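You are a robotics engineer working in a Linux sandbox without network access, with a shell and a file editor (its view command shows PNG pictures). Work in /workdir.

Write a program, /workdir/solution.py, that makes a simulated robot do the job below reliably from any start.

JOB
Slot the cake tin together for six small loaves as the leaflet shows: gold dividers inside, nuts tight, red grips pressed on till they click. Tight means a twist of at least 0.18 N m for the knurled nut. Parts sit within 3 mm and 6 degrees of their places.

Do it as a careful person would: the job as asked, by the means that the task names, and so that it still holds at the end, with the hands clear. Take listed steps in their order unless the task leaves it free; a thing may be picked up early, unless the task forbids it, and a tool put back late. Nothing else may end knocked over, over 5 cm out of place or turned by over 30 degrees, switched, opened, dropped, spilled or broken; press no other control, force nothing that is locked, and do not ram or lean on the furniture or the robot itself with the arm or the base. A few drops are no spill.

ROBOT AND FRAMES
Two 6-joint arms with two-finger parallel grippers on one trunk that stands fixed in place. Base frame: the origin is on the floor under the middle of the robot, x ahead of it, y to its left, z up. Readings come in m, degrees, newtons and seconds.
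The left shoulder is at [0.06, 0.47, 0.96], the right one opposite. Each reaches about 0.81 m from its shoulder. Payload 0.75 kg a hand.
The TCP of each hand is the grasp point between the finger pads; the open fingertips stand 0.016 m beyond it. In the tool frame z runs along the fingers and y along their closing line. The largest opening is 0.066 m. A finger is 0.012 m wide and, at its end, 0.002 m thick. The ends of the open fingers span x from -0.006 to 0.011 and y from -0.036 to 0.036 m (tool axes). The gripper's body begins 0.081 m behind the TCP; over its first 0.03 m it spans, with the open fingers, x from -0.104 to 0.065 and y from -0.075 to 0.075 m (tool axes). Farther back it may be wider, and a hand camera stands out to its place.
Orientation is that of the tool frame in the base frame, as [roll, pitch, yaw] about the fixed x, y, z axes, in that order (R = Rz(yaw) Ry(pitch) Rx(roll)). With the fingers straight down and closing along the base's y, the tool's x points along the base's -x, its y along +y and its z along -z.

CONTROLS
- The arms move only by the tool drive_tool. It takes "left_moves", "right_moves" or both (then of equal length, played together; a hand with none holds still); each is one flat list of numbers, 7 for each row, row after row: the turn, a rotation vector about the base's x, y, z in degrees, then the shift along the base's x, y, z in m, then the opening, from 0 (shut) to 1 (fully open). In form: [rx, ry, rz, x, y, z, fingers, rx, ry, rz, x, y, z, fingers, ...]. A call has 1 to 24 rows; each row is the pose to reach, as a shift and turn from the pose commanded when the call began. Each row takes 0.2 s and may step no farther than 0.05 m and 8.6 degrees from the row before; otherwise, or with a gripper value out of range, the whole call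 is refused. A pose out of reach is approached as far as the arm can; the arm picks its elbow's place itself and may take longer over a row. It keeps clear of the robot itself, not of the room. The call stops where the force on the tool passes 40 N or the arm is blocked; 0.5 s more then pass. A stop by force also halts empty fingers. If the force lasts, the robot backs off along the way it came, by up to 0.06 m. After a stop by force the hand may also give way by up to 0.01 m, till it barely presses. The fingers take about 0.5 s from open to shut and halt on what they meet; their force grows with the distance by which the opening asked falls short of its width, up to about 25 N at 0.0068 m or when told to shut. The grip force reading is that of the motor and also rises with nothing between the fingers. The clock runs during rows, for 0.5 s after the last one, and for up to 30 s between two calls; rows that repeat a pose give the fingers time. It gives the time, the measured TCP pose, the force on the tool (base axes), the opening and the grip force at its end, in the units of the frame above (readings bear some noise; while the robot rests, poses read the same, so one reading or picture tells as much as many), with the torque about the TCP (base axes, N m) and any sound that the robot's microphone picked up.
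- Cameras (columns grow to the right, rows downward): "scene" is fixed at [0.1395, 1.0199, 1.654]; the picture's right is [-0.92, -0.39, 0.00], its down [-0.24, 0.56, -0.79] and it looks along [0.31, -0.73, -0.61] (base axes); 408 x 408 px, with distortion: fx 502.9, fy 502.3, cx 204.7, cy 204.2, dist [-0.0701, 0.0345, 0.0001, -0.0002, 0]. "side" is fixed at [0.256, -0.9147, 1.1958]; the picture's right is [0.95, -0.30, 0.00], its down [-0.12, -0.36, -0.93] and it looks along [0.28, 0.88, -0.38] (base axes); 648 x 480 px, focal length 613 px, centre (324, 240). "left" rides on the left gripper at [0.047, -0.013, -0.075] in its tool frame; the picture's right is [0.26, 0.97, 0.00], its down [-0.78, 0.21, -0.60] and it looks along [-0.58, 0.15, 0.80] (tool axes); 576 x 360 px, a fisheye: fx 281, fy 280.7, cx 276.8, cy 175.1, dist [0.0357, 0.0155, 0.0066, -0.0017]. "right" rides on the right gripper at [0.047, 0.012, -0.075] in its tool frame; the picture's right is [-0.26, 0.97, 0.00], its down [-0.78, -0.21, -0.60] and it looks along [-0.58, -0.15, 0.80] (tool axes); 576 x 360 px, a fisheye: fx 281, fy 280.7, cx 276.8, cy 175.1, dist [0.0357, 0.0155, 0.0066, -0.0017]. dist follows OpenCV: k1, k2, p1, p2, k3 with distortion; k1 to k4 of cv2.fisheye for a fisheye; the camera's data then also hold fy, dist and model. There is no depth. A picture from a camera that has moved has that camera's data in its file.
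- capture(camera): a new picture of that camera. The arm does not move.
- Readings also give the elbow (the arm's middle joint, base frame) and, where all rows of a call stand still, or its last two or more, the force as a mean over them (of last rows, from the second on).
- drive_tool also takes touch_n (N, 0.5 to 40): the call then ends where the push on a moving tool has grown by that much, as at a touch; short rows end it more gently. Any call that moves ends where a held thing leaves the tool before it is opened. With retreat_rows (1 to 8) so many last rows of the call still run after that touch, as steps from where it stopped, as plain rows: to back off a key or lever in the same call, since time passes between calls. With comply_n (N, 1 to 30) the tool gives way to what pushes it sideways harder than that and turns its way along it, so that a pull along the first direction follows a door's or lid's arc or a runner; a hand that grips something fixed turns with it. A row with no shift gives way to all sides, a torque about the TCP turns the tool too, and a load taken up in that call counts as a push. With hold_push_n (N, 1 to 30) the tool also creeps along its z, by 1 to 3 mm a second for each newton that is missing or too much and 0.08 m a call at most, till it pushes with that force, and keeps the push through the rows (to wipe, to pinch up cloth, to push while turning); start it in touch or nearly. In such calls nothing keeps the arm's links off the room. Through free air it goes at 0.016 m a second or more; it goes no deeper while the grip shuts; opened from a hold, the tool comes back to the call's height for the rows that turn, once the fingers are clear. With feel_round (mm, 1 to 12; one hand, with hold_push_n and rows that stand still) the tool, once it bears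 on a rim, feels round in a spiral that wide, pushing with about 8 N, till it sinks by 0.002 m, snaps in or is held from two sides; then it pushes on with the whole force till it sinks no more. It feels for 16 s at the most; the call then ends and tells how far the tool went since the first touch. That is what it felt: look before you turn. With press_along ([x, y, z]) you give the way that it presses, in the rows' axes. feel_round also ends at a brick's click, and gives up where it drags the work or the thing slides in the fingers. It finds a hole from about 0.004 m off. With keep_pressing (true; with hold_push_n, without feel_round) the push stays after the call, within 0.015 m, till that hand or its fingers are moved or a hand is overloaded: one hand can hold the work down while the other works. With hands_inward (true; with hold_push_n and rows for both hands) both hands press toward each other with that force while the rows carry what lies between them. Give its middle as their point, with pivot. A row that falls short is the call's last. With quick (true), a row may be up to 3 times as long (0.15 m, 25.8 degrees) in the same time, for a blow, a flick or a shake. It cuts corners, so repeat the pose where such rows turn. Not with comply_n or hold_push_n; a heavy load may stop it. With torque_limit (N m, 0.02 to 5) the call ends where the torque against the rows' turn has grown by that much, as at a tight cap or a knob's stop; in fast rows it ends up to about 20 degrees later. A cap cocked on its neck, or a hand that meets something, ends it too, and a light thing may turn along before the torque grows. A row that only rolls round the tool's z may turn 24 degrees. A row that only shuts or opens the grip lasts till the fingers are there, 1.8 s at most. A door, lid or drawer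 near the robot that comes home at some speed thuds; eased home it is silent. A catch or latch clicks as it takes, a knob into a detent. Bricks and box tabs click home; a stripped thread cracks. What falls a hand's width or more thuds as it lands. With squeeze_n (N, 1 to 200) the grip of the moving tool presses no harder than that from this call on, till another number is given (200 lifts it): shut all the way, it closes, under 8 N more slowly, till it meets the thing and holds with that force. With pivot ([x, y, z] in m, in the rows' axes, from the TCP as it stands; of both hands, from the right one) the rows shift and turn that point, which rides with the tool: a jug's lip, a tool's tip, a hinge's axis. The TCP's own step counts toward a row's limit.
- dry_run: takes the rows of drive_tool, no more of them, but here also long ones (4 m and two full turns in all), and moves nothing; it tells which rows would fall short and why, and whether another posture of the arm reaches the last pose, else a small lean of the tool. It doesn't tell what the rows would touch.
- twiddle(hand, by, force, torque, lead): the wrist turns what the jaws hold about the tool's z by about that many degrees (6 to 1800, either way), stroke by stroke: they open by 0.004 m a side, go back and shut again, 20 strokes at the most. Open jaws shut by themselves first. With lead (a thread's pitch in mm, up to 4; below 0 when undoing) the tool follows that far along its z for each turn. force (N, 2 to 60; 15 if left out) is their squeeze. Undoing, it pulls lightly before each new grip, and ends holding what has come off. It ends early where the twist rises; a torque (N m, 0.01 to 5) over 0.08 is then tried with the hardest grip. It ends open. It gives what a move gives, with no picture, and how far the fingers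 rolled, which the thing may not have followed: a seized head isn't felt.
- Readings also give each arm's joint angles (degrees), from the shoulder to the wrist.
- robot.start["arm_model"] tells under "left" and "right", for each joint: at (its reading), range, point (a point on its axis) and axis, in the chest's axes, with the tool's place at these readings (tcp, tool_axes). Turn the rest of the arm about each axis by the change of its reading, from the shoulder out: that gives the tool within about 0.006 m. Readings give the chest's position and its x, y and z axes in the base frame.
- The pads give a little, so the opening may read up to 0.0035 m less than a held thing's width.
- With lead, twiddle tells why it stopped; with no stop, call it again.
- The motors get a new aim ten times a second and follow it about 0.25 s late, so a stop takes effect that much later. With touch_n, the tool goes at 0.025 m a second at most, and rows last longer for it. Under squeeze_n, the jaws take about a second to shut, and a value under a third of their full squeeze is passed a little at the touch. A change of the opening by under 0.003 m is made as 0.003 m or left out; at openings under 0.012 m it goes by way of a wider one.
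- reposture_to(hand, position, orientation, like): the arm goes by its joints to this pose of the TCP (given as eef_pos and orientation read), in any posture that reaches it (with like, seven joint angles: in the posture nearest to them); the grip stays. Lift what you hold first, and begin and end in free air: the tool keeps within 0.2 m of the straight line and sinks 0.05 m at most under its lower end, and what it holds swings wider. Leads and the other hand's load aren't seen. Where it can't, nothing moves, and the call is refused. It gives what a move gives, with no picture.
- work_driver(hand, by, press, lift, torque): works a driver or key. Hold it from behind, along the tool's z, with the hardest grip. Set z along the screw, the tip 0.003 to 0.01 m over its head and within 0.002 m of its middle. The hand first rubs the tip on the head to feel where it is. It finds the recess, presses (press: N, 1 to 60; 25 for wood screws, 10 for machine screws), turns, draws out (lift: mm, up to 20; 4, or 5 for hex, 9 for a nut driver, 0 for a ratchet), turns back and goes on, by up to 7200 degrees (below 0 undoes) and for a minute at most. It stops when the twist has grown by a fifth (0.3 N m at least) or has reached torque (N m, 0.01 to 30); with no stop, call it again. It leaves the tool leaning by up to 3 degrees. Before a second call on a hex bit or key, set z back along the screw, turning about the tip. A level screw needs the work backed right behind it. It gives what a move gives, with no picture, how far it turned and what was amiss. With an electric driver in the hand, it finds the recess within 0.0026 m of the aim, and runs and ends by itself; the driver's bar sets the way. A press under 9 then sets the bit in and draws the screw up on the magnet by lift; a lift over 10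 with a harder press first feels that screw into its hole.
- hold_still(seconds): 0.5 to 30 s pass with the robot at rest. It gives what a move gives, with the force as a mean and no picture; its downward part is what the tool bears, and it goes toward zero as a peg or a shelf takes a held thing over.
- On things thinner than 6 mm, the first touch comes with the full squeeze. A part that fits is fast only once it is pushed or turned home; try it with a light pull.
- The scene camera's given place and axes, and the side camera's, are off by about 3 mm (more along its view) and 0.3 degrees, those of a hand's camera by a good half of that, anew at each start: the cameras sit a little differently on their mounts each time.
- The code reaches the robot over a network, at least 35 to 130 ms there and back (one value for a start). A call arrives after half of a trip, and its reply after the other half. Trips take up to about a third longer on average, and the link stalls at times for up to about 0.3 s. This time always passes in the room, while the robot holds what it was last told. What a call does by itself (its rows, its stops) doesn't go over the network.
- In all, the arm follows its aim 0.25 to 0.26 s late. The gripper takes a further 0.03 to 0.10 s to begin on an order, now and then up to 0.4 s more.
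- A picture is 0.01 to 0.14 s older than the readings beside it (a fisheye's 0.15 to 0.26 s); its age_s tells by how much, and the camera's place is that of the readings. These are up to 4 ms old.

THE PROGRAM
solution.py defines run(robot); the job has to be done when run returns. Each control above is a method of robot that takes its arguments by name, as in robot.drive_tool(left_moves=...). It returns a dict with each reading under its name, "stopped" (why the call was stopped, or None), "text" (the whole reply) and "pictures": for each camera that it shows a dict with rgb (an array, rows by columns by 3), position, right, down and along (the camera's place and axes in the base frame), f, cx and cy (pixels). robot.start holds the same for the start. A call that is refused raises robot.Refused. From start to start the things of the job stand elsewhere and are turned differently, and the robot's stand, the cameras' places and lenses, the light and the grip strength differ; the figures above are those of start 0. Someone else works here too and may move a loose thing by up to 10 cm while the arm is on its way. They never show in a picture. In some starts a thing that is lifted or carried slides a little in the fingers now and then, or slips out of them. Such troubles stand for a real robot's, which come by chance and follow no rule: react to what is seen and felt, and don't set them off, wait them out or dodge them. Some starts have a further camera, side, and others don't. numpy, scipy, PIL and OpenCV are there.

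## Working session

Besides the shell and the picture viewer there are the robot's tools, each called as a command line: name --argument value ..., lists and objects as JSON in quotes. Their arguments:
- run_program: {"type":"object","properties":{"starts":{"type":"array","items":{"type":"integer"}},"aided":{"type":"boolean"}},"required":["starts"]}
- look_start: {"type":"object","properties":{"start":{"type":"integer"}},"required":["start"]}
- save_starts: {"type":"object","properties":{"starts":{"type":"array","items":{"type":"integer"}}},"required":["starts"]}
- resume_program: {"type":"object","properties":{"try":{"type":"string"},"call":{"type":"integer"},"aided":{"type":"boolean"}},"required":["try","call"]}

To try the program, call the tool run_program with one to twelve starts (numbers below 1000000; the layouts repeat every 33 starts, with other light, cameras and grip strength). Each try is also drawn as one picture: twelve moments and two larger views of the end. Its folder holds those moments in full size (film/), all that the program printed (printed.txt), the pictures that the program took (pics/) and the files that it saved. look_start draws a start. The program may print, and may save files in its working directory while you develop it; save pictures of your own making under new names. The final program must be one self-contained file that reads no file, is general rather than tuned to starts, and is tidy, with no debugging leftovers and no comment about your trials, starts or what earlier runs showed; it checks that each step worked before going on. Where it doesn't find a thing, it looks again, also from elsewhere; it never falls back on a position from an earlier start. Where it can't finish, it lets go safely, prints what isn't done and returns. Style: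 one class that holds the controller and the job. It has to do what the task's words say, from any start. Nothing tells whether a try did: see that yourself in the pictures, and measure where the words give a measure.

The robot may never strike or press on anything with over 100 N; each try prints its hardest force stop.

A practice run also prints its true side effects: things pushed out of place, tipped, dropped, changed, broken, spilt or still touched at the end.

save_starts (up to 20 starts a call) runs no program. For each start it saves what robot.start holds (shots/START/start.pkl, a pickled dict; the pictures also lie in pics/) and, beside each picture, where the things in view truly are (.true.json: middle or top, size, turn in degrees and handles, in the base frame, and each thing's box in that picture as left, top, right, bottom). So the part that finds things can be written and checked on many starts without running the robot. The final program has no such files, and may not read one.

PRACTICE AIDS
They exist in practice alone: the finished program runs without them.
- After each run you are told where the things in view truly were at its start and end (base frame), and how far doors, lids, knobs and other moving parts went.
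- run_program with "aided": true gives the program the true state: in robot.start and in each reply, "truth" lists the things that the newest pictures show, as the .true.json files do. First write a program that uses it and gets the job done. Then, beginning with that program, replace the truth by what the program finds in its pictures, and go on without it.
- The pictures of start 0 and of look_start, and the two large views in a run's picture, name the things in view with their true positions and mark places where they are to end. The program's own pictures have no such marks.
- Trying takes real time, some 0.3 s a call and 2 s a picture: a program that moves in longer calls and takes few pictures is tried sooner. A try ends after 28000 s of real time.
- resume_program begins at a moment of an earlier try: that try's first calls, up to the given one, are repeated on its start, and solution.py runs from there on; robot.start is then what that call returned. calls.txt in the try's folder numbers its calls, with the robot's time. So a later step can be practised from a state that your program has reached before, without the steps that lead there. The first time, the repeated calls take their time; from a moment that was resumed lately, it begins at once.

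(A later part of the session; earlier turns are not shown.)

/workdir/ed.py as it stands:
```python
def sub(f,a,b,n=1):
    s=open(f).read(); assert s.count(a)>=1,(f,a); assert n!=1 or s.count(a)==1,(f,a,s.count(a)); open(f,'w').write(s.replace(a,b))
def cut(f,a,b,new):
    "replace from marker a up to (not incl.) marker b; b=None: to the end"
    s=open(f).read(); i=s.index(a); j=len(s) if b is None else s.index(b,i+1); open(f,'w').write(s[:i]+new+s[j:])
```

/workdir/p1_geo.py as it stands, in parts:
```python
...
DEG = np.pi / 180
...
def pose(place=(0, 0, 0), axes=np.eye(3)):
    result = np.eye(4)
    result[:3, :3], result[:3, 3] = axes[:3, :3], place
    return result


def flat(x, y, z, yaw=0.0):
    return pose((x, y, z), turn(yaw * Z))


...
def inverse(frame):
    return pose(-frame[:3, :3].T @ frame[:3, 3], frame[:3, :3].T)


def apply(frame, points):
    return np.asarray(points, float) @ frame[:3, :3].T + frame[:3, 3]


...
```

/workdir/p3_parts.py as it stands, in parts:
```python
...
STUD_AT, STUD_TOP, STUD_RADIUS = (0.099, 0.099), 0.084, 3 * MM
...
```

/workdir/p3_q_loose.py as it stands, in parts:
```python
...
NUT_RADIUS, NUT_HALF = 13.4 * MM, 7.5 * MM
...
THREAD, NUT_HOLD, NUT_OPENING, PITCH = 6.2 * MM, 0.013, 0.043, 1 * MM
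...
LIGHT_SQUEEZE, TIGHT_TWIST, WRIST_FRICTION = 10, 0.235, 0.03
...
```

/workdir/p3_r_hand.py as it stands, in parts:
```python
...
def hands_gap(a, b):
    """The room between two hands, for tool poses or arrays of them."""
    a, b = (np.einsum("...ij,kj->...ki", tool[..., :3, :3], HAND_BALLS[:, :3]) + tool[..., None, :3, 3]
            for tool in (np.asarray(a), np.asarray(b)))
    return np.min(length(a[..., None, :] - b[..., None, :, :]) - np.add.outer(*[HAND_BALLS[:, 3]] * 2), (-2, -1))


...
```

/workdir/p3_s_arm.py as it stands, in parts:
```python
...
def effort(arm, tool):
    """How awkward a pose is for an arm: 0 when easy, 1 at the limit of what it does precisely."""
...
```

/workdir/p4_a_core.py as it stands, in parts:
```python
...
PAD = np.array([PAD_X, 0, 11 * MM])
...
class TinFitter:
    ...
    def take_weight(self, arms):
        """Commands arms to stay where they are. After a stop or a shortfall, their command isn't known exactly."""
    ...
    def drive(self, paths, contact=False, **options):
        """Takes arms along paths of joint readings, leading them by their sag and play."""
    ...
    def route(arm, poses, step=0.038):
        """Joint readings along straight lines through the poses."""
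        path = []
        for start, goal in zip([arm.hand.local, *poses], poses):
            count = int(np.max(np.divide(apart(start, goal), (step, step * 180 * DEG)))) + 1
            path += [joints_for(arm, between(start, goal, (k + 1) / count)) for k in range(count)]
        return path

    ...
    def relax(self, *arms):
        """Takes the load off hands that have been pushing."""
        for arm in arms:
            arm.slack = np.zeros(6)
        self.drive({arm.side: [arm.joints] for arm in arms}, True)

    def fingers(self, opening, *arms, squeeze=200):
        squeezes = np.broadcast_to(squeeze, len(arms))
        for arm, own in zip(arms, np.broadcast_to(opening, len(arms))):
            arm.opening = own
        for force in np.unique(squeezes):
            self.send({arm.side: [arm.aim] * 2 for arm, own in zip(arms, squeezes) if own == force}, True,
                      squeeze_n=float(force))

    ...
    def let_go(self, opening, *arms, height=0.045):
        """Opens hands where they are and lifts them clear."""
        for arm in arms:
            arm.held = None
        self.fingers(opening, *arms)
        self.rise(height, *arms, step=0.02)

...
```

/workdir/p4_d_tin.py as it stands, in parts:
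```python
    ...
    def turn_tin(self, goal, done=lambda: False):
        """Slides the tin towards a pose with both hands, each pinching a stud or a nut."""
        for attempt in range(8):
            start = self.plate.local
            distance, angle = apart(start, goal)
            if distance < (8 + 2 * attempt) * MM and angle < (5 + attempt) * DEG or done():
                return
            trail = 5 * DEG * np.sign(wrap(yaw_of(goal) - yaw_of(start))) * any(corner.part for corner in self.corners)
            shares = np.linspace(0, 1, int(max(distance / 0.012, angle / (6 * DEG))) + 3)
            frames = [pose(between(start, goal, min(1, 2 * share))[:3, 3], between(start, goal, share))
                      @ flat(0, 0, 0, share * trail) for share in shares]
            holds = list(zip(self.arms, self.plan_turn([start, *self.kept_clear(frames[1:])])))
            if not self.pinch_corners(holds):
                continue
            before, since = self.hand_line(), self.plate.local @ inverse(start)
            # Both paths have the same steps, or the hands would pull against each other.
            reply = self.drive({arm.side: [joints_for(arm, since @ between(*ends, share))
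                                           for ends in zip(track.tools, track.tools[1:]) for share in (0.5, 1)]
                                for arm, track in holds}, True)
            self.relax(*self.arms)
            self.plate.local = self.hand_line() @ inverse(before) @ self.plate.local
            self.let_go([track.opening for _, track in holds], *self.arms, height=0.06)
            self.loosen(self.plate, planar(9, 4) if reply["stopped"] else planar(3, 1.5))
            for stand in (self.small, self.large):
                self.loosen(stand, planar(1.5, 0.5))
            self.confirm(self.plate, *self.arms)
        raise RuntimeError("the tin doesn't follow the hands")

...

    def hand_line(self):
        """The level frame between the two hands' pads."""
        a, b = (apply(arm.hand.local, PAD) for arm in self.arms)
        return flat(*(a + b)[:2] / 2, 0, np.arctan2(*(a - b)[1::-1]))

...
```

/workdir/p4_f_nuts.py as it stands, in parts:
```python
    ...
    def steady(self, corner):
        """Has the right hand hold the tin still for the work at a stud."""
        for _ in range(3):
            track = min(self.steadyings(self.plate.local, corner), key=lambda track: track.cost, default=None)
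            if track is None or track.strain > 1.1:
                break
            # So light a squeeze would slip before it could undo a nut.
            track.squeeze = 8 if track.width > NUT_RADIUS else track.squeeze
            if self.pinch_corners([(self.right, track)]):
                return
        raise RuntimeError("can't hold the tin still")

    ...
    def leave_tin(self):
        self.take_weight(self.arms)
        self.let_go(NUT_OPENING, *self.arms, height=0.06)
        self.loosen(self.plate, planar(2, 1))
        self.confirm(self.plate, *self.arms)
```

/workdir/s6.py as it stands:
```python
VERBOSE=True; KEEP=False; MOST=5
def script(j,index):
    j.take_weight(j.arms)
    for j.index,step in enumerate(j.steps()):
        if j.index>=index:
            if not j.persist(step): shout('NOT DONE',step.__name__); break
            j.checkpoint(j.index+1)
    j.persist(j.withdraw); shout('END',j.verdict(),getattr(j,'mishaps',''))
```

```bash
cd /workdir && cut -c1-210 runs/079_start57/log.txt | sed "s/'//g; s/@821//g"
```

```text
1382s #905 [70, 68, 294, 145]
1382s #905 leans [0, 0] [0.0268, 0.0268]
1400s #921 [70, 68, 294, 145]
1403s #924 right 14 sq 200 turned 12.4 moved [-0.  -0.3  0. ] Mz 0.03 -0.22 gap 23.9 eff 0.46 [70, 68, 294, 155] [-0.   4.3  0. ] y0.2 t0
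1406s #927 right -7 sq 12 turned -5.0 moved [-0.1 -0.2 -0.2] Mz -0.14 0.3 gap 24.5 eff 0.47 [70, 68, 294, 153] [-0.   4.3  0. ] y0.2 t0
1409s #930 right -7 sq 12 turned -5.8 moved [-0.9 -1.   0. ] Mz 0.19 0.14 gap 25.1 eff 0.46 [70, 68, 294, 152] [-0.   4.3  0. ] y0.2 t0
1413s #933 right 14 sq 200 turned 12.6 moved [ 0.1 -0.7 -0.1] Mz 0.2 -0.24 gap 24.2 eff 0.44 [70, 67, 294, 156] [-0.   4.3  0. ] y0.2 t0
1416s #936 right -7 sq 16 turned -5.1 moved [-0.  -0.1  0.1] Mz -0.14 0.27 gap 24.2 eff 0.43 [70, 67, 294, 154] [-0.   4.3  0. ] y0.2 t0
1418s #939 right -7 sq 16 turned -5.5 moved [-0.6 -0.4  0. ] Mz 0.17 0.26 gap 24.8 eff 0.42 [70, 67, 294, 153] [-0.   4.3  0. ] y0.2 t0
1422s #942 right 14 sq 200 turned 12.5 moved [ 0.1 -0.5 -0.4] Mz 0.19 -0.18 gap 23.9 eff 0.42 [70, 67, 294, 158] [-0.   4.3  0. ] y0.2 t0
1425s #945 right -7 sq 200 turned -5.1 moved [-0.6  0.2  0. ] Mz -0.14 0.26 gap 23.9 eff 0.41 [70, 67, 294, 155] [-0.   4.3  0. ] y0.2 t0
1427s #948 right -7 sq 200 turned -4.5 moved [-0.2  0.1  0.1] Mz 0.18 0.36 gap 24.2 eff 0.41 [70, 67, 294, 152] [-0.   4.3  0. ] y0.2 t0
1430s #951 right -10 sq 200 turned -6.9 moved [-1.1 -0.   0. ] Mz 0.24 0.41 gap 24.5 eff 0.41 [70, 66, 294, 150] [-0.   3.3  0. ] y0.2 t0
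1433s #954 left 10 sq 8 turned 8.8 moved [-0.7  0.2  0.1] Mz 0.05 -0.15 gap 24.8 eff 0.00 [70, 69, 294, 149] [-0.   3.3  0. ] y0.2 t0
1435s #957 left -10 sq 16 turned -7.7 moved [-0.5  0.2  0.1] Mz -0.12 0.31 gap 24.8 eff 0.00 [70, 69, 294, 148] [-0.   3.3  0. ] y0.2 t0
1438s #960 left -10 sq 16 turned -8.7 moved [ 0.1  0.7 -0.1] Mz 0.24 0.22 gap 25.4 eff 0.00 [70, 68, 293, 148] [-0.   4.3  0. ] y0.2 t0
1442s #966 [70, 68, 293, 148]
1442s #966 leans [0, 20] [0.0268, 0.0268]
1462s #984 [71, 69, 294, 149]
1465s #987 right 14 sq 200 turned 12.4 moved [0.2 0.3 0. ] Mz 0.19 -0.27 gap 24.2 eff 0.00 [71, 69, 294, 155] [-0.3  4.3  0. ] y0.8 t0
1468s #990 right -7 sq 12 turned -5.8 moved [ 0.7  0.9 -0.4] Mz -0.16 0.14 gap 24.8 eff 0.00 [71, 69, 294, 155] [-0.3  4.3  0. ] y0.8 t0
1471s #993 right -7 sq 12 turned -6.0 moved [ 0.6  0.9 -0. ] Mz 0.13 0.14 gap 25.4 eff 0.00 [71, 69, 294, 154] [-0.3  4.3  0. ] y0.8 t0
1474s #996 right 14 sq 200 turned 12.5 moved [0.2 1.1 0. ] Mz 0.13 -0.24 gap 24.2 eff 0.00 [71, 68, 294, 154] [-0.3  3.3  0. ] y0.8 t0
1478s #999 right -7 sq 16 turned -5.6 moved [ 0.7  1.  -0.3] Mz -0.14 0.21 gap 24.5 eff 0.00 [71, 68, 294, 155] [-0.3  3.3  0. ] y0.8 t0
1480s #1002 right -7 sq 16 turned -5.6 moved [ 0.6  0.2 -0.1] Mz 0.17 0.2 gap 24.8 eff 0.00 [71, 68, 294, 154] [-0.3  3.3  0. ] y0.8 t0
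1484s #1005 right 14 sq 200 turned 12.7 moved [-0.2  1.9  0.2] Mz 0.12 -0.27 gap 24.2 eff 0.00 [71, 68, 294, 154] [-0.3  4.3  0. ] y0.8 t0
1486s #1008 right -7 sq 200 turned -6.1 moved [ 0.7  1.3 -0.1] Mz -0.17 0.19 gap 24.2 eff 0.00 [71, 68, 294, 154] [-0.3  4.3  0. ] y0.8 t0
1489s #1011 right -7 sq 200 turned -5.5 moved [0.4 0.  0. ] Mz 0.08 0.29 gap 24.2 eff 0.00 [71, 67, 294, 153] [-0.3  4.3  0. ] y0.8 t0
   [stop] 1492s row 5 (right hand): the held thing left the tool; the commanded 
1493s #1015 right -10 sq 200 turned -9.5 moved [6.9 3.5 5.1] Mz 0.15 -0.03 gap 0.0 eff 0.00 [70, 67, 294, 152] [2.7 5.3 0. ] y0.8 t0
1496s #1018 left 10 sq 8 turned 8.9 moved [ 0.1 -0.2  0.5] Mz 0.08 -0.22 gap 24.5 eff 0.00 [70, 71, 294, 152] [2.7 5.3 0. ] y0.8 t0
1499s #1021 left -10 sq 16 turned -7.3 moved [ 0.  -0.   0.2] Mz -0.2 0.35 gap 24.5 eff 0.00 [70, 70, 294, 152] [2.7 5.3 0. ] y0.8 t0
1502s #1024 left -10 sq 16 turned -7.9 moved [ 1.1 -0.7  0.2] Mz 0.25 0.21 gap 25.4 eff 0.00 [70, 68, 294, 152] [2.7 5.3 0. ] y0.8 t0
1506s #1030 [70, 68, 294, 152]
1506s #1030 leans [0, 40] [0.0268, 0.0268]
1522s #1044 [70, 68, 294, 152]
1526s #1047 right 14 sq 200 turned 13.8 moved [-0.   0.4 -0.1] Mz 0.02 -0.17 gap 24.2 eff 0.48 [70, 68, 306, 152] [-0.4  3.5  0. ] y0.2 t0
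1528s #1050 right -7 sq 12 turned -6.4 moved [ 0.2  0.4 -0.1] Mz -0.02 0.19 gap 24.5 eff 0.45 [70, 68, 302, 152] [-0.4  3.5  0. ] y0.2 t0
1532s #1053 right -7 sq 12 turned -6.2 moved [ 0.2 -0.3  0.1] Mz 0.1 0.12 gap 24.8 eff 0.44 [70, 68, 299, 152] [-0.4  3.5  0. ] y0.2 t0
1535s #1056 right 14 sq 200 turned 13.3 moved [0.  1.  0.4] Mz 0.13 -0.14 gap 24.2 eff 0.49 [70, 67, 308, 152] [-0.4  3.5  0. ] y0.2 t0
1538s #1059 right -7 sq 16 turned -6.5 moved [ 0.2  0.6 -0.4] Mz -0.07 0.2 gap 24.5 eff 0.46 [70, 67, 302, 152] [-0.4  2.5  0. ] y0.2 t0
1541s #1062 right -7 sq 16 turned -6.2 moved [0.1 0.  0.2] Mz 0.08 0.1 gap 24.5 eff 0.46 [70, 67, 297, 152] [-0.4  2.5  0. ] y0.2 t0
1544s #1065 right 14 sq 200 turned 13.4 moved [-0.2 -0.3 -0. ] Mz 0.1 -0.13 gap 24.2 eff 0.51 [70, 67, 309, 152] [-0.4  3.5  0. ] y0.2 t0
1547s #1068 right -7 sq 200 turned -7.0 moved [ 0.4  0.3 -0.1] Mz -0.06 0.13 gap 24.2 eff 0.47 [70, 67, 302, 152] [-0.4  2.5  0. ] y0.2 t0
1550s #1071 right -7 sq 200 turned -6.5 moved [-0.4  0.1 -0. ] Mz 0.1 0.27 gap 24.2 eff 0.47 [70, 67, 296, 152] [-0.4  2.5  0. ] y0.2 t0
1553s #1074 right -10 sq 200 turned -8.9 moved [0.5 1.7 0.2] Mz 0.11 0.23 gap 24.5 eff 0.50 [71, 67, 292, 152] [0.6 2.5 0. ] y1.2 t0
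1556s #1077 left 10 sq 8 turned 8.7 moved [-0.7  0.6 -0.2] Mz 0.04 -0.12 gap 24.8 eff 0.00 [71, 71, 291, 152] [0.6 2.5 0. ] y1.2 t0
1558s #1080 left -10 sq 16 turned -7.7 moved [-1.   0.2  0.1] Mz -0.14 0.32 gap 24.8 eff 0.00 [71, 70, 291, 152] [0.6 2.5 0. ] y1.2 t0
1561s #1083 left -10 sq 16 turned -7.8 moved [-0.6  1.2  0.1] Mz 0.25 0.36 gap 25.4 eff 0.00 [70, 69, 291, 152] [-0.4  2.5  0. ] y1.2 t0
1564s #1089 [70, 69, 291, 152]
end calls 1089 t 1564.5
```

```bash
cd /workdir && cp -r . /dev/null 2>&1; mkdir -p bak12 && cp p[1-5]_*.py devwrap.py bak12/
python - <<'EOF'
from ed import *
sub('p4_d_tin.py','''            self.plate.local = self.hand_line() @ inverse(before) @ self.plate.local
''','''            self.plate.local = self.hand_line() @ inverse(before) @ self.plate.local
            for arm in self.arms:
                self.snug_up(arm)
''')
sub('p4_d_tin.py','''    def hand_line(self):''','''    def snug_up(self, arm):
        """A nut may ease while it serves as a handle. Twists it clockwise till the pads slip, if the other hand holds the tin."""
        other, axis = self.other(arm), pose(apply(arm.hand.local, PAD))
        goals = [axis @ flat(0, 0, 0, -angle * DEG) @ inverse(axis) @ arm.hand.local for angle in (5, 10, 15)]
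        goals = [goal for goal in goals if effort(arm, goal) < 1.2 and hands_gap(goal, other.hand.local) > 0]
        if goals and arm.gap > NUT_RADIUS and other.gap > STUD_RADIUS:
            self.fingers(0, arm, squeeze=SNUG_SQUEEZE)
            self.drive({arm.side: self.route(arm, goals, 0.015)}, True)
            self.relax(arm)

    def hand_line(self):''')
sub('p4_f_nuts.py','''        self.take_weight(self.arms)
        self.let_go(NUT_OPENING, *self.arms, height=0.06)''','''        self.take_weight(self.arms)
        self.snug_up(self.right)
        self.let_go(NUT_OPENING, *self.arms, height=0.06)''')
sub('p4_f_nuts.py','''            # So light a squeeze would slip before it could undo a nut.
''','''            # A light squeeze passes little of the tin's swaying on to a nut.
''')
EOF
grep -n "LIGHT_SQUEEZE" p3*.py p4_a*.py; cat p3_parts.py; cat p3_s_arm.py
```

```text
cp: cannot overwrite non-directory '/dev/null' with directory '.'
p3_q_loose.py:10:LIGHT_SQUEEZE, TIGHT_TWIST, WRIST_FRICTION = 10, 0.235, 0.03

# --------------------------------------------------------------- the parts

TABLE = 0.74
PLATE_HALF, PLATE_THICK, WALL_FOOT = 0.12, 2.5 * MM, 3.8 * MM
STUD_AT, STUD_TOP, STUD_RADIUS = (0.099, 0.099), 0.084, 3 * MM
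PEG_AT, PEG_HIGH = 0.108, 18 * MM
WALL_HALF, WALL_HIGH = 0.114, 0.07
LONG_ROWS, CROSS_ROWS = (-0.09, 0.0, 0.09), (-0.09, -0.03, 0.03, 0.09)
SLOT_HALF, SLOT_DEEP, SLOT_MOUTH = 1.5 * MM, 0.035, 3 * MM
BOARD_THICK, CLIP_LONG = 8 * MM, 16 * MM
NUT_SEAT = 0.0813
SWEEP = 0.177  # room that the plate needs to turn


def wall_shape(slots, upward):
    """A wall along x, standing on its origin."""
    half, gap = MM * Y, SLOT_HALF + SLOT_MOUTH
    cut, whole, out = (WALL_HIGH, 0, Z) if upward else (0, WALL_HIGH, -Z)
    root = cut - out[2] * SLOT_DEEP
    lines = [line((-WALL_HALF + MM, 0, whole), (WALL_HALF - MM, 0, whole), half, -out, 0.5 if upward else 1)]
    lines += [line((end * WALL_HALF, 0, MM), (end * WALL_HALF, 0, WALL_HIGH - MM), half, end * X) for end in (-1, 1)]
    for slot in slots:
        lines.append(line((slot, 0, root + out[2] * MM), (slot, 0, cut - out[2] * 4 * MM), half, strip=SLOT_HALF * X))
    boxes = [((-WALL_HALF, -MM, min(root, whole)), (WALL_HALF, MM, max(root, whole)))]
    ends = [-WALL_HALF - SLOT_HALF, *slots, WALL_HALF + SLOT_HALF]
    for a, b in zip(ends, ends[1:]):
        lines.append(line((a + gap, 0, cut), (b - gap, 0, cut), half, out, 1 if upward else 0.5))
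        boxes.append(((a + SLOT_HALF, -MM, min(root, cut)), (b - SLOT_HALF, MM, max(root, cut))))
    return make_shape(lines, boxes)


def wall_seat(row, crossing):
    """The place of a wall on the plate."""
    return flat(row, 0, WALL_FOOT, 90 * DEG) if crossing else flat(0, row, WALL_FOOT)


def plate_shape():
    """The floor plate, on the table under its origin; the side walls run along x."""
    slab = (-PLATE_HALF, -PLATE_HALF, 0), (PLATE_HALF, PLATE_HALF, PLATE_THICK)
    lines, boxes = sheet_rim(*slab, 2, warmth=1), [slab]
    for x in (-PEG_AT, PEG_AT):
        for y in LONG_ROWS:
            for side in (-3.5 * MM, 3.5 * MM):
                peg = (x - 4 * MM, y + side - 2 * MM, PLATE_THICK), (x + 4 * MM, y + side + 2 * MM, PEG_HIGH)
                boxes.append(peg)
    rods = [(i * STUD_AT[0], j * STUD_AT[1], 4 * MM, STUD_TOP - MM, STUD_RADIUS, 1.0) for i in (-1, 1) for j in (-1, 1)]
    return make_shape(lines, boxes, rods)


def stand_shape(half, rows, clip_at):
    """A stand, on the table under its origin, with clips for walls that run along x."""
    board = (-half[0], -half[1], 0), (half[0], half[1], BOARD_THICK)
    lines, boxes = sheet_rim(*board, 2, trust=0.7), [board]
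    for y in rows:
        for x in (-clip_at, clip_at):
            boxes.append(((x - CLIP_LONG / 2, y - 5 * MM, BOARD_THICK), (x + CLIP_LONG / 2, y + 5 * MM, 0.028)))
    return make_shape(lines, boxes)


LONG_WALL, CROSS_WALL = wall_shape(CROSS_ROWS, True), wall_shape(LONG_ROWS, False)
PLATE = plate_shape()
SMALL_ROWS, LARGE_ROWS = (0.02, 0.075, 0.13), (-0.09, -0.03, 0.03, 0.09)
SMALL_STAND, LARGE_STAND = stand_shape((0.135, 0.16), SMALL_ROWS, 0.06), stand_shape((0.16, 0.135), LARGE_ROWS, 0.05)


def off_board(frame, shape, place):
    """How far a place lies outside the outline of a stand's board or the plate, and the way out in its axes."""
    local = apply(inverse(frame), place)[:2]
    beyond = np.abs(local) - shape.boxes[0, 1, :2]
    return length(beyond) if beyond.min() > 0 else beyond.max(), np.sign(local) * (beyond == beyond.max())


def seen_colours(views, points, solids):
    """The logarithms of the colours that each view shows at some points; not a number where it can't see them."""
    colours = []
    for view in views:
        camera = world(view.node)
        pixels = project(view.shot, apply(inverse(camera), points))
        seen = (in_picture(view.shot, pixels) & (pick_up(view.free, pixels[None])[0] > 0.99)
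                & ~hidden(camera[:3, 3], points, solids + view.solids))
        colours.append(np.where(seen[:, None], np.log(pick_up(view.smooth, pixels[None])[0] + 10), np.nan))
    return np.array(colours)


def peg_darkness(views, frame, solids):
    """How much darker than the plate beside them the two middle pairs of pegs look, if the plate lies so."""
    found = []
    for x in (-PEG_AT, PEG_AT):
        pegs = [(x, y * MM, z * MM) for y in (-3.5, 3.5) for z in (4, 8, 12)]
        beside = [(x - np.sign(x) * 4 * MM, y * MM, PLATE_THICK) for y in (-45, -35, -25, 25, 35, 45)]
        for light in seen_colours(views, apply(frame, pegs + beside), solids).mean(2):
            if not np.isnan(light).any():
                found.append(np.median(light[6:]) - np.sort(light[:6])[:2].mean())
    return found


def goldness(views, walls, solids):
    """For each wall, how much yellower than the others it looks."""
    face = np.array([(x * MM, 0, z * MM) for x in (-102, -75, -45, -15, 15, 45, 75, 102) for z in (45, 53, 61)])
    total = np.zeros(len(walls))
    for view in views:
        sights = np.array([unit(apply(inverse(world(wall)), world(view.node)[:3, 3]))[1] for wall in walls])
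        points = np.vstack([apply(world(wall), face + np.sign(side) * MM * Y) for wall, side in zip(walls, sights)])
        colours = seen_colours([view], points, solids)[0]
        yellow = np.ma.masked_invalid(colours[:, 0] - colours[:, 2]).reshape(len(walls), -1)
        plain = (yellow.count(1) > 5) & (np.abs(sights) > 0.15)
        if plain.sum() > 1:
            yellow = np.ma.median(yellow[plain], 1)
            total[plain] += yellow - yellow.mean()
    return total

# ---------------------------------------------------------------- the arms

def arm_geometry(start, side):
    """Link lengths and joint ranges of an arm. Joints are counted as on the right arm, in radians."""
    model = start["arm_model"][side]
    shoulder, elbow, wrist = (np.array(model["point"][i]) for i in (1, 3, 5))
    signs = np.array([-1, 1, 1, -1, 1, -1]) if side == "left" else np.ones(6)
    used = [0, 1, 3, 4, 5, 6]
    upper = elbow - shoulder
    at = np.array(model["at"])[used] * DEG
    outward = turn(signs[0] * at[0] * Z) @ X
    return Record(side=side, shoulder=shoulder + start["chest position"], upper=length(upper), fore=length(wrist - elbow),
                  span=length(model["tcp"] - wrist), crook=np.arctan2(upper @ outward, upper[2]) - at[1],
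                  limits=np.sort(np.array(model["range"])[used] * DEG * signs[:, None], 1))


def forward(arm, joints):
    """The tool's pose at these joint angles, with the elbow and the wrist."""
    waist = turn(joints[0] * Z)
    elbow = arm.shoulder + arm.upper * waist @ turn((joints[1] + arm.crook) * Y) @ Z
    forearm = waist @ turn((joints[1] + joints[2]) * Y)
    wrist = elbow + arm.fore * forearm @ Z
    axes = forearm @ turn(joints[3] * Z) @ turn(joints[4] * Y) @ turn(joints[5] * Z)
    return pose(wrist + arm.span * axes @ Z, axes), elbow, wrist


def stretch(arm, tool):
    """The distance from the shoulder to the wrist, as a share of the straight arm."""
    return length(tool[:3, 3] - arm.span * tool[:3, 2] - arm.shoulder) / (arm.upper + arm.fore)


def backward(arm, tool):
    """The joint angles of a tool pose, with the elbow up and the wrist bent down."""
    wrist = tool[:3, 3] - arm.span * tool[:3, 2] - arm.shoulder
    bend = np.arccos(np.clip((wrist @ wrist - arm.upper ** 2 - arm.fore ** 2) / (2 * arm.upper * arm.fore), -1, 1))
    waist = np.arctan2(wrist[1], wrist[0])
    lift = (np.arctan2(np.hypot(*wrist[:2]), wrist[2]) - arm.crook
            - np.arctan2(arm.fore * np.sin(bend), arm.upper + arm.fore * np.cos(bend)))
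    rest = (turn(waist * Z) @ turn((lift + bend + arm.crook) * Y)).T @ tool[:3, :3]
    return np.array([waist, lift, bend + arm.crook, np.arctan2(rest[1, 2], rest[0, 2]),
                     np.arccos(np.clip(rest[2, 2], -1, 1)), np.arctan2(rest[2, 1], -rest[2, 0])])


def jacobian(arm, joints):
    """How the tool shifts and turns, in base axes, with each joint."""
    tool, elbow, wrist = forward(arm, joints)
    pitch = turn(joints[0] * Z) @ Y
    forearm = unit(wrist - elbow)
    axes = np.array([Z, pitch, pitch, forearm, turn(joints[3] * forearm) @ pitch, tool[:3, 2]])
    points = np.array([arm.shoulder, arm.shoulder, elbow, wrist, wrist, wrist])
    return np.vstack([np.cross(axes, tool[:3, 3] - points).T, axes.T])


def gravity_torques(arm, joints):
    """A rough figure for what the arm's own weight asks of each joint."""
    tool, elbow, wrist = forward(arm, joints)
    columns = jacobian(arm, joints)
    torques = np.zeros(6)
    for mass, centre, carried_by in ((0.8, (arm.shoulder + 2 * elbow) / 3, 2), (0.75, (elbow + wrist) / 2, 3),
                                     (0.8, apply(tool, (-0.015, 0, -0.12)), 6)):
        weight = -9.81 * mass * Z
        torques[:carried_by] += (np.r_[weight, np.cross(centre - tool[:3, 3], weight)] @ columns)[:carried_by]
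    return torques


SOFTNESS = DEG * np.array([0.15, 0.12, 0.2, 0.5, 0.3, 6])


def lag_model(arm, joints):
    """How far each joint sags, and half the play within which its friction holds it."""
    torques = gravity_torques(arm, joints)
    return (SOFTNESS * (1, 1, 1, 1, 1, 0) * torques,
            DEG * (np.array([0.14, 0.05, 0.35, 0.15, 0.23, 0.1]) + np.array([0, 0.105, 0, 0, 0, 0]) * np.abs(torques)))


DRIFT = spread(0.6, 0.15)
# How far an arm may be off: joint zeros, joints' flex under load, shoulder's place, tool's place, and the rest.
ARM_DOUBT = np.r_[DEG * np.array([3, 0.7, 0.9, 4, 2.5, 3.5]), DEG * np.array([0, 0.2, 0.2, 0.2, 0.2, 0]),
                  spread((5, 4, 2.5), (0.3, 0.3, 0)), spread(0.8, 0.3), DRIFT]


def true_pose(arm, joints, errors):
    """Where the tool really is at these readings."""
    zeros, flex, base, tool, drift = errors.reshape(5, 6)
    frame = forward(arm, joints + zeros + flex * gravity_torques(arm, joints))[0]
    return pose(arm.shoulder) @ nudge(base) @ pose(-arm.shoulder) @ frame @ nudge(tool + drift)


def error_link(arm, joints, errors):
    """How the tool shifts and turns, in its own axes, with each of an arm's errors."""
    back = inverse(true_pose(arm, joints, errors))
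    return np.column_stack([step_of(back @ true_pose(arm, joints, errors + change)) / 1e-5
                            for change in 1e-5 * np.eye(len(errors))])


def arm_doubt(arm):
    """The covariance of an arm's errors: together they turn the hand by degrees, but shift it by millimetres only."""
    place = (0.45, arm.shoulder[1] / 2, 0.9)
    link = error_link(arm, backward(arm, pose(place, hand_axes(bearing(arm, place)))), 0 * ARM_DOUBT)[:3]
    doubt = np.diag(ARM_DOUBT ** 2)
    return doubt - doubt @ link.T @ np.linalg.solve(link @ doubt @ link.T + (3 * MM) ** 2 * np.eye(3), link @ doubt)


def joints_for(arm, goal):
    """The readings at which the tool really is at the goal."""
    zeros, flex, base, tool, drift = arm.errors.reshape(5, 6)
    frame = pose(arm.shoulder) @ inverse(nudge(base)) @ pose(-arm.shoulder) @ goal @ inverse(nudge(tool + drift))
    joints = backward(arm, frame) - zeros
    return joints - flex * gravity_torques(arm, joints)


EASY_REACH, FULL_REACH = 0.93, 0.972
BENCH_EDGE = np.array([0.16, 0.86])


def trunk_gap(tool):
    """The room between a hand and the front edge of the bench that carries the arms."""
    return (length(np.maximum(apply(tool, HAND_BALLS[:, :3])[:, ::2] - BENCH_EDGE, 0)) - HAND_BALLS[:, 3]).min()


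def effort(arm, tool):
    """How awkward a pose is for an arm: 0 when easy, 1 at the limit of what it does precisely."""
    shunned = [2 - np.sum(np.divide(apart(tool, other), (0.06, 20 * DEG))) for other in arm.unreached]
    tool = shifted(tool, -arm.errors[12:15])
    joints = backward(arm, tool)
    return max(0, (stretch(arm, tool) - EASY_REACH) / (FULL_REACH - EASY_REACH), (35 - joints[4] / DEG) / 20,
               *(1.4 - np.minimum(joints - arm.limits[:, 0], arm.limits[:, 1] - joints) / (20 * DEG)),
               1.2 - trunk_gap(tool) / 0.025, *shunned)


def within_reach(arm, tool):
    """The pose, drawn in towards the shoulder as far as needed."""
    wrist = tool[:3, 3] - arm.span * tool[:3, 2] - arm.shoulder - arm.errors[12:15]
    most = np.sqrt(max((FULL_REACH * (arm.upper + arm.fore)) ** 2 - wrist[2] ** 2, 0.01))
    return shifted(tool, wrist * (1, 1, 0) * min(0, most / length(wrist[:2]) - 1))


def bearing(arm, point):
    """The heading from an arm's shoulder to a point."""
    return np.arctan2(point[1] - arm.shoulder[1], point[0] - arm.shoulder[0])


def between(a, b, share):
    """The pose part of the way from one pose to another."""
    return pose(a[:3, 3] + share * (b[:3, 3] - a[:3, 3]), turn(share * turn_of(b @ inverse(a))) @ a[:3, :3])


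def apart(a, b):
    """Distance and angle between two poses."""
    return length(a[:3, 3] - b[:3, 3]), length(turn_of(inverse(a) @ b))


HAND_BOXES = MM * np.array([[(-22, -75, -115), (22, 75, -81)], [(-104, -35, -150), (0, 35, -81)],
                            [(0, -30, -125), (65, 30, -81)], [(-35, -35, -215), (35, 35, -100)]])


def arm_solids(arm, joints, gap, tool=None):
    """Boxes that stand for an arm, with their poses."""
    read, elbow, wrist = forward(arm, joints)
    fingers = [np.sort(np.array([(-x, gap / 2, low), (x * 0.8, gap / 2 + thick, high)]) * (1, side, 1), 0)
               for x, thick, low, high in MM * np.array([(9, 7, 0, 16), (17, 14, -20, 0), (27, 25, -81, -20)])
               for side in (-1, 1)]
    solids = [(read if tool is None else tool, np.vstack([HAND_BOXES, fingers]))]
    pitch = turn(joints[0] * Z) @ Y
    for a, b, half in ((arm.shoulder - 0.13 * Z, arm.shoulder, 0.07), (arm.shoulder, elbow, 0.05), (elbow, wrist, 0.04)):
        axes = np.column_stack([np.cross(pitch, unit(b - a)), pitch, unit(b - a)])
        solids.append((pose(a, axes), np.array([[(-half, -half, -0.03), (half, half, length(b - a) + 0.03)]])))
    return solids
```

```bash
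cd /workdir && python - <<'EOF'
from ed import *
sub('p3_q_loose.py','LIGHT_SQUEEZE, TIGHT_TWIST, WRIST_FRICTION = 10, 0.235, 0.03','LIGHT_SQUEEZE, SNUG_SQUEEZE, TIGHT_TWIST, WRIST_FRICTION = 10, 18, 0.235, 0.03')
sub('s6.py','MOST=5','MOST=9')
EOF
cat simall.sh; cat p4_c_loose.py p4_g_grips.py; (time ./simall.sh) > o1.txt 2>&1 &
sleep 1
```

```text
#!/bin/bash
cd /workdir
(python sim.py $(seq 0 2 32) > o1.txt 2>&1 &  python sim.py $(seq 1 2 31) > o2.txt 2>&1; wait)
cat o1.txt o2.txt | sort -n | sed -e 's/[lr]([-0-9,.]*) //g' -e 's/move_grip roll/g/g' -e 's/move_nut/mn/g' -e 's/slide_[ls][0-9]* //g' -e 's/turn/T/g' -e 's/nut0/n/g' -e 's/press/P/g' -e 's/cpu[0-9]* //' -e 's/ n[0-9][0-9][0-9]*//'

    # ---- nuts and grips that lie loose

    def holds_at(self, arm, point, depth, opening, headings, leans, *unwanted):
        """The ways of pinching a point for which the hand has reach and room, each with its cost."""
        points, holds = self.obstacles(*unwanted), []
        points = points[length(points - point) < 0.28]
        for heading, lean in product(headings, leans):
            tool = pinch(point, hand_axes(heading, lean * DEG), depth)
            tips = apply(tool, list(product((8 * MM, -2.3 * MM), (-opening / 2, opening / 2), [TIP])))
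            raised = max(0, *((TABLE + BOARD_THICK + 2 * MM - tip[2]) * (self.board_edge(tip)[0] < 2 * MM) for tip in tips))
            tool = shifted(tool, raised * Z)
            strain = effort(arm, tool)
            if strain <= 1:
                fingers, body = room(tool, opening, points, TABLE + BOARD_THICK)
                if fingers > 1.5 * MM and body > 5 * MM:
                    swing = abs(wrap(heading - bearing(arm, point)))
                    cost = strain ** 2 + abs(lean) / 60 + swing / 4 + 3 * MM / fingers + 6 * MM / body + raised / (3 * MM)
                    holds.append(Record(tool=tool, lean=lean, opening=opening, raised=raised, cost=cost))
        return holds

    def part_holds(self, part, leans, by_ends=True):
        """The ways in which the left hand can take a loose nut or grip."""
        frame = world(part)
        place = frame[:3, 3]
        if part.name == "nut":
            width, depth = 2 * NUT_RADIUS, 4 * MM
            headings = np.arange(12) * 30 * DEG if part.flat else self.board_edge(place)[1] + np.array([0, np.pi])
        else:
            width, depth = 2 * GRIP_HALF[0 if by_ends else 1 if abs(frame[2, 2]) > 0.7 else 2], 5 * MM
            headings = yaw_of(frame) + np.array([0, np.pi]) + by_ends * np.pi / 2
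        holds = self.holds_at(self.left, place, depth, width + 0.014, headings, leans, part)
        for hold in holds:
            hold.width = width
        return holds

    def hover(self, tool):
        """A pose over this one of the left hand, from which its camera sees what the fingers point at."""
        way, points = tool[:3, 2] / tool[2, 2] if tool[2, 0] < 0 else Z, self.obstacles()
        for height in (0.06, 0.08, 0.1, 0.12):
            over = within_reach(self.left, shifted(tool, height * way))
            if min(room(over, OPEN, points, TABLE)) > 0.012:
                break
        return over

    def part_near(self, name, place):
        return next((part for part in self.parts(name) if length(world(part)[:3, 3] - place) < 0.02), None)

    def look_again(self, part, tool):
        """Looks at a loose part from over a pose of the left hand, and searches if it has gone. Returns it if it is there."""
        arm, place = self.left, world(part)[:3, 3]
        arm.opening = OPEN
        self.fly([(arm, self.hover(tool))])
        self.loose = without(self.loose, part)
        self.scan(place[:2] - 0.045, place[:2] + 0.045)
        if self.part_near(part.name, place) is None:
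            self.search_loose(place)
        return self.part_near(part.name, place)

    def take(self, part, choose):
        """Takes a loose part with the hold that `choose` picks for it. Returns that hold, or None."""
        arm, hold = self.left, choose(part)
        for _ in range(3):
            part = hold and self.look_again(part, hold.tool)
            hold = part and choose(part)
            if hold is None:
                return None
            if np.all(np.array(apart(arm.hand.local, self.hover(hold.tool))) < (0.022, 20 * DEG)):
                break
        else:
            self.fly([(arm, self.hover(hold.tool))])
        arm.opening = hold.opening
        if not self.close_on([(arm, hold.tool)], hold.width):
            self.let_go(hold.opening, arm, height=0.06)
            self.look_again(part, hold.tool)
            return None
        frame = inverse(arm.hand.local) @ world(part)
        self.hold(arm, part, shifted(frame, -frame[1, 3] * Y))
        part.shape = TAKEN_NUT if part.name == "nut" else part.shape
        self.rise(0.03, arm, step=0.015)
        return hold

    def free_spots(self, part):
        """Places on the small stand's board with the most room around them, and near the left arm."""
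        others = [body for body in without(self.bodies + self.loose, part, self.small) if body is not self.left.held]
        points = np.vstack([apply(world(body), body.shape.points) for body in others])[:, :2]
        spots = apply(self.small.local, [(x, y, BOARD_THICK) for x in np.linspace(-0.105, 0.105, 8)
                                         for y in np.linspace(-0.13, -0.03, 5)])
        merit = [min(length(points - spot[:2]).min(), 0.055) - 0.15 * max(length(spot - self.left.shoulder), 0.5)
                 for spot in spots]
        return spots[np.argsort(merit)[::-1][:6]]

    def puts(self, part, opening, leans):
        """The ways in which the left hand can set a nut or a grip down on a free spot."""
        height, depth = (0.011, 5 * MM) if part.name == "grip" else (NUT_HALF, 4 * MM)
        return [put for spot in self.free_spots(part) for put in self.holds_at(
            self.left, spot + height * Z, depth, opening, bearing(self.left, spot) + np.arange(-90, 91, 45) * DEG, leans, part)]

    def plan_move(self, part):
        """The best hold by which to move a loose part to a free spot, with the way to set it down there, or None."""
        leans = range(0, 49, 8) if part.name == "nut" else range(-36, 49, 6)
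        holds = self.part_holds(part, leans) or self.part_holds(part, leans, by_ends=False)
        puts = self.puts(part, holds[0].opening, leans) if holds else []
        pairs = [(hold.cost + put.cost + roll_cost(self.left, part, put.tool @ inverse(hold.tool) @ world(part)), hold, put)
                 for hold in holds for put in puts]
        if not pairs:
            return None
        _, hold, hold.put = min(pairs, key=lambda pair: pair[0])
        return hold

    def move_part(self, part):
        """Moves a loose part to a free spot on the board; a grip is also rolled towards standing on its slot."""
        if hold := self.take(part, self.plan_move):
            self.set_down(self.left, hold.put.tool, hold.opening)

    def set_down(self, arm, tool, opening):
        """Sets the held nut or grip on the board, with the hand near this pose, and sees how it has come to lie."""
        part = arm.held
        low = apply(tool @ inverse(arm.hand.local) @ world(part), part.shape.points)[:, 2].min()
        tool = shifted(tool, (TABLE + BOARD_THICK + MM - low) * Z)
        self.carry(arm, shifted(tool, 0.024 * Z))
        self.lower(arm, tool)
        hang(part, self.small)
        self.let_go(opening, arm, height=0.06)
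        self.fingers(OPEN, arm)
        self.look_again(part, tool)

    def fetch(self, name, choose):
        """Takes a nut or a grip in a way that `choose` accepts, after finding or moving one where that is needed."""
        for attempt in range(12):
            if not self.parts(name):
                self.search_loose()
            if not self.parts(name):
                raise RuntimeError(f"can't find another {name}")
            parts = sorted(self.parts(name), key=lambda part: roll_cost(self.left, part, world(part)))
            ready = [(hold.cost, part) for part, hold in zip(parts, map(choose, parts)) if hold]
            if ready:
                if hold := self.take(min(ready, key=lambda pair: pair[0])[1], choose):
                    return hold
            elif movable := list(filter(self.plan_move, parts)):
                self.move_part(movable[attempt // 3 % len(movable)])
            else:
                self.loose = []
        raise RuntimeError(f"can't get hold of a {name}")

    def install(self, part, place):
        """Notes that a nut has been set on its stud, or a grip on its wall."""
        place.part, part.parent, self.loose = part, self.plate, without(self.loose, part)
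        if part.name == "nut":
            part.local, deviations = shifted(place.seat, (THREAD - 0.7 * PITCH) * Z), spread((0.2, 0.2, 0.7), 0)
        else:
            part.local, deviations = place.seat, spread((2, 0.5, 2), (2, 2, 1))
        self.bodies.append(self.enrol(part, deviations))

    # ---- grips

    def grip_tools(self, frame, side):
        """Tool poses, by their lean, that hold a grip in its place on a side wall."""
        seat = frame @ side.seat
        heading = yaw_of(facing(seat, bearing(self.left, seat[:3, 3])))
        return {lean: pinch(seat[:3, 3], hand_axes(heading, lean * DEG), 5 * MM) for lean in range(0, 33, 8)}

    def grip_efforts(self, frame, side):
        return {lean: effort(self.left, shifted(tool, 0.02 * Z)) + lean / 150
                for lean, tool in self.grip_tools(frame, side).items()}

    def grip_strain(self, frame, side):
        """How awkward it is to press on a grip there; it takes the table under that place to bear the push."""
        overhang = self.front - 0.035 - (frame @ side.seat)[0, 3]
        return max(1 + overhang / 0.04, min(self.grip_efforts(frame, side).values()))

    def choose_grip_hold(self, grip, side):
        if not grip.flat or world(grip)[2, 2] < 0.9:
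            return None
        efforts = self.grip_efforts(self.plate.local, side)
        leans = [lean for lean in efforts if efforts[lean] <= max(1, min(efforts.values()))]
        holds = [hold for hold in self.part_holds(grip, leans, by_ends=False) if hold.raised < MM]
        return min(holds, key=lambda hold: hold.cost + 2 * efforts[hold.lean] ** 2, default=None)

    def press(self, arm, clicks):
        """Pushes straight down, harder and harder, till one more click is heard, the hand slips or the push is very firm."""
        lowest = arm.hand.local[2, 3] - 7 * MM
        for force in range(4, 61, 4):
            lead = SOFTNESS * (-force * jacobian(arm, arm.joints)[2])
            aim = self.aim_for(arm, arm.joints, np.clip(lead / (0.2 * DEG), -1, 1)) + lead
            reply = self.send({arm.side: [aim] * 2}, True)
            if (self.clicks > clicks or reply["stopped"] or reply[arm.side + "_ft_force"][2] > 34
                    or arm.hand.local[2, 3] < lowest):
                break
        self.relax(arm)
        return self.clicks > clicks

    def set_grip(self, side):
        """Brings the held grip's slot down over a side wall. False if it doesn't go on."""
        arm, grip = self.left, self.left.held
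        heading = yaw_of(self.grip_tools(self.plate.local, side)[0] @ inverse(arm.hand.local) @ world(grip))
        side.seat = inverse(self.plate.local) @ facing(self.plate.local @ side.seat, heading)
        side.seat[0, 3] = self.walls_shift() / 2
        tool = self.tool_for(arm, side.seat)
        self.watch(self.right, (self.plate.local @ side.seat)[:3, 3], tool)
        self.carry(arm, shifted(tool, 0.04 * Z))
        for height in (0.026, *[0.018] * 5):
            self.see_held(arm, self.right)
            tool = self.tool_for(arm, side.seat)
            self.go([(arm, shifted(tool, height * Z))], 0.8 * MM, 0.012)
            if height < 0.02 and self.lower(arm, tool, 6 * MM) < 7 * MM:
                return True
        return False

    def press_from_above(self, side):
        """Presses on a grip that sits on its wall with the shut fingertips. True if it clicks."""
        arm, efforts = self.left, self.grip_efforts(self.plate.local, side)
        axes = self.grip_tools(self.plate.local, side)[min(efforts, key=efforts.get)][:3, :3]
        arm.opening = 0
        for height in (0.05, 0.012):
            tool = pinch(apply(world(side.part), GRIP_HALF[2] * Z), axes, 0)
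            self.fly([(arm, shifted(tool, height * Z))])
            self.confirm(self.plate, arm)
        clicks = self.clicks
        self.lower(arm, shifted(pinch(apply(world(side.part), GRIP_HALF[2] * Z), axes, 0), -3 * MM * Z), 6 * MM)
        clicked = self.press(arm, clicks)
        self.rise(0.05, arm)
        return clicked

    def fit_grip_on(self, side):
        arm = self.left
        if side.part is None:
            hold, clicks = self.fetch("grip", lambda grip: self.choose_grip_hold(grip, side)), self.clicks
            if not self.set_grip(side):
                raise RuntimeError("a grip doesn't go on to its wall")
            self.install(arm.held, side)
            arm.held = None
            side.done = self.press(arm, clicks)
            self.let_go(hold.opening, arm, height=0.06)
            self.look(*self.arms)
        for _ in range(2):
            side.done = side.done or self.press_from_above(side)
        if not side.done:
            self.fallen.append(side.part)
            raise RuntimeError("a grip doesn't click")
```

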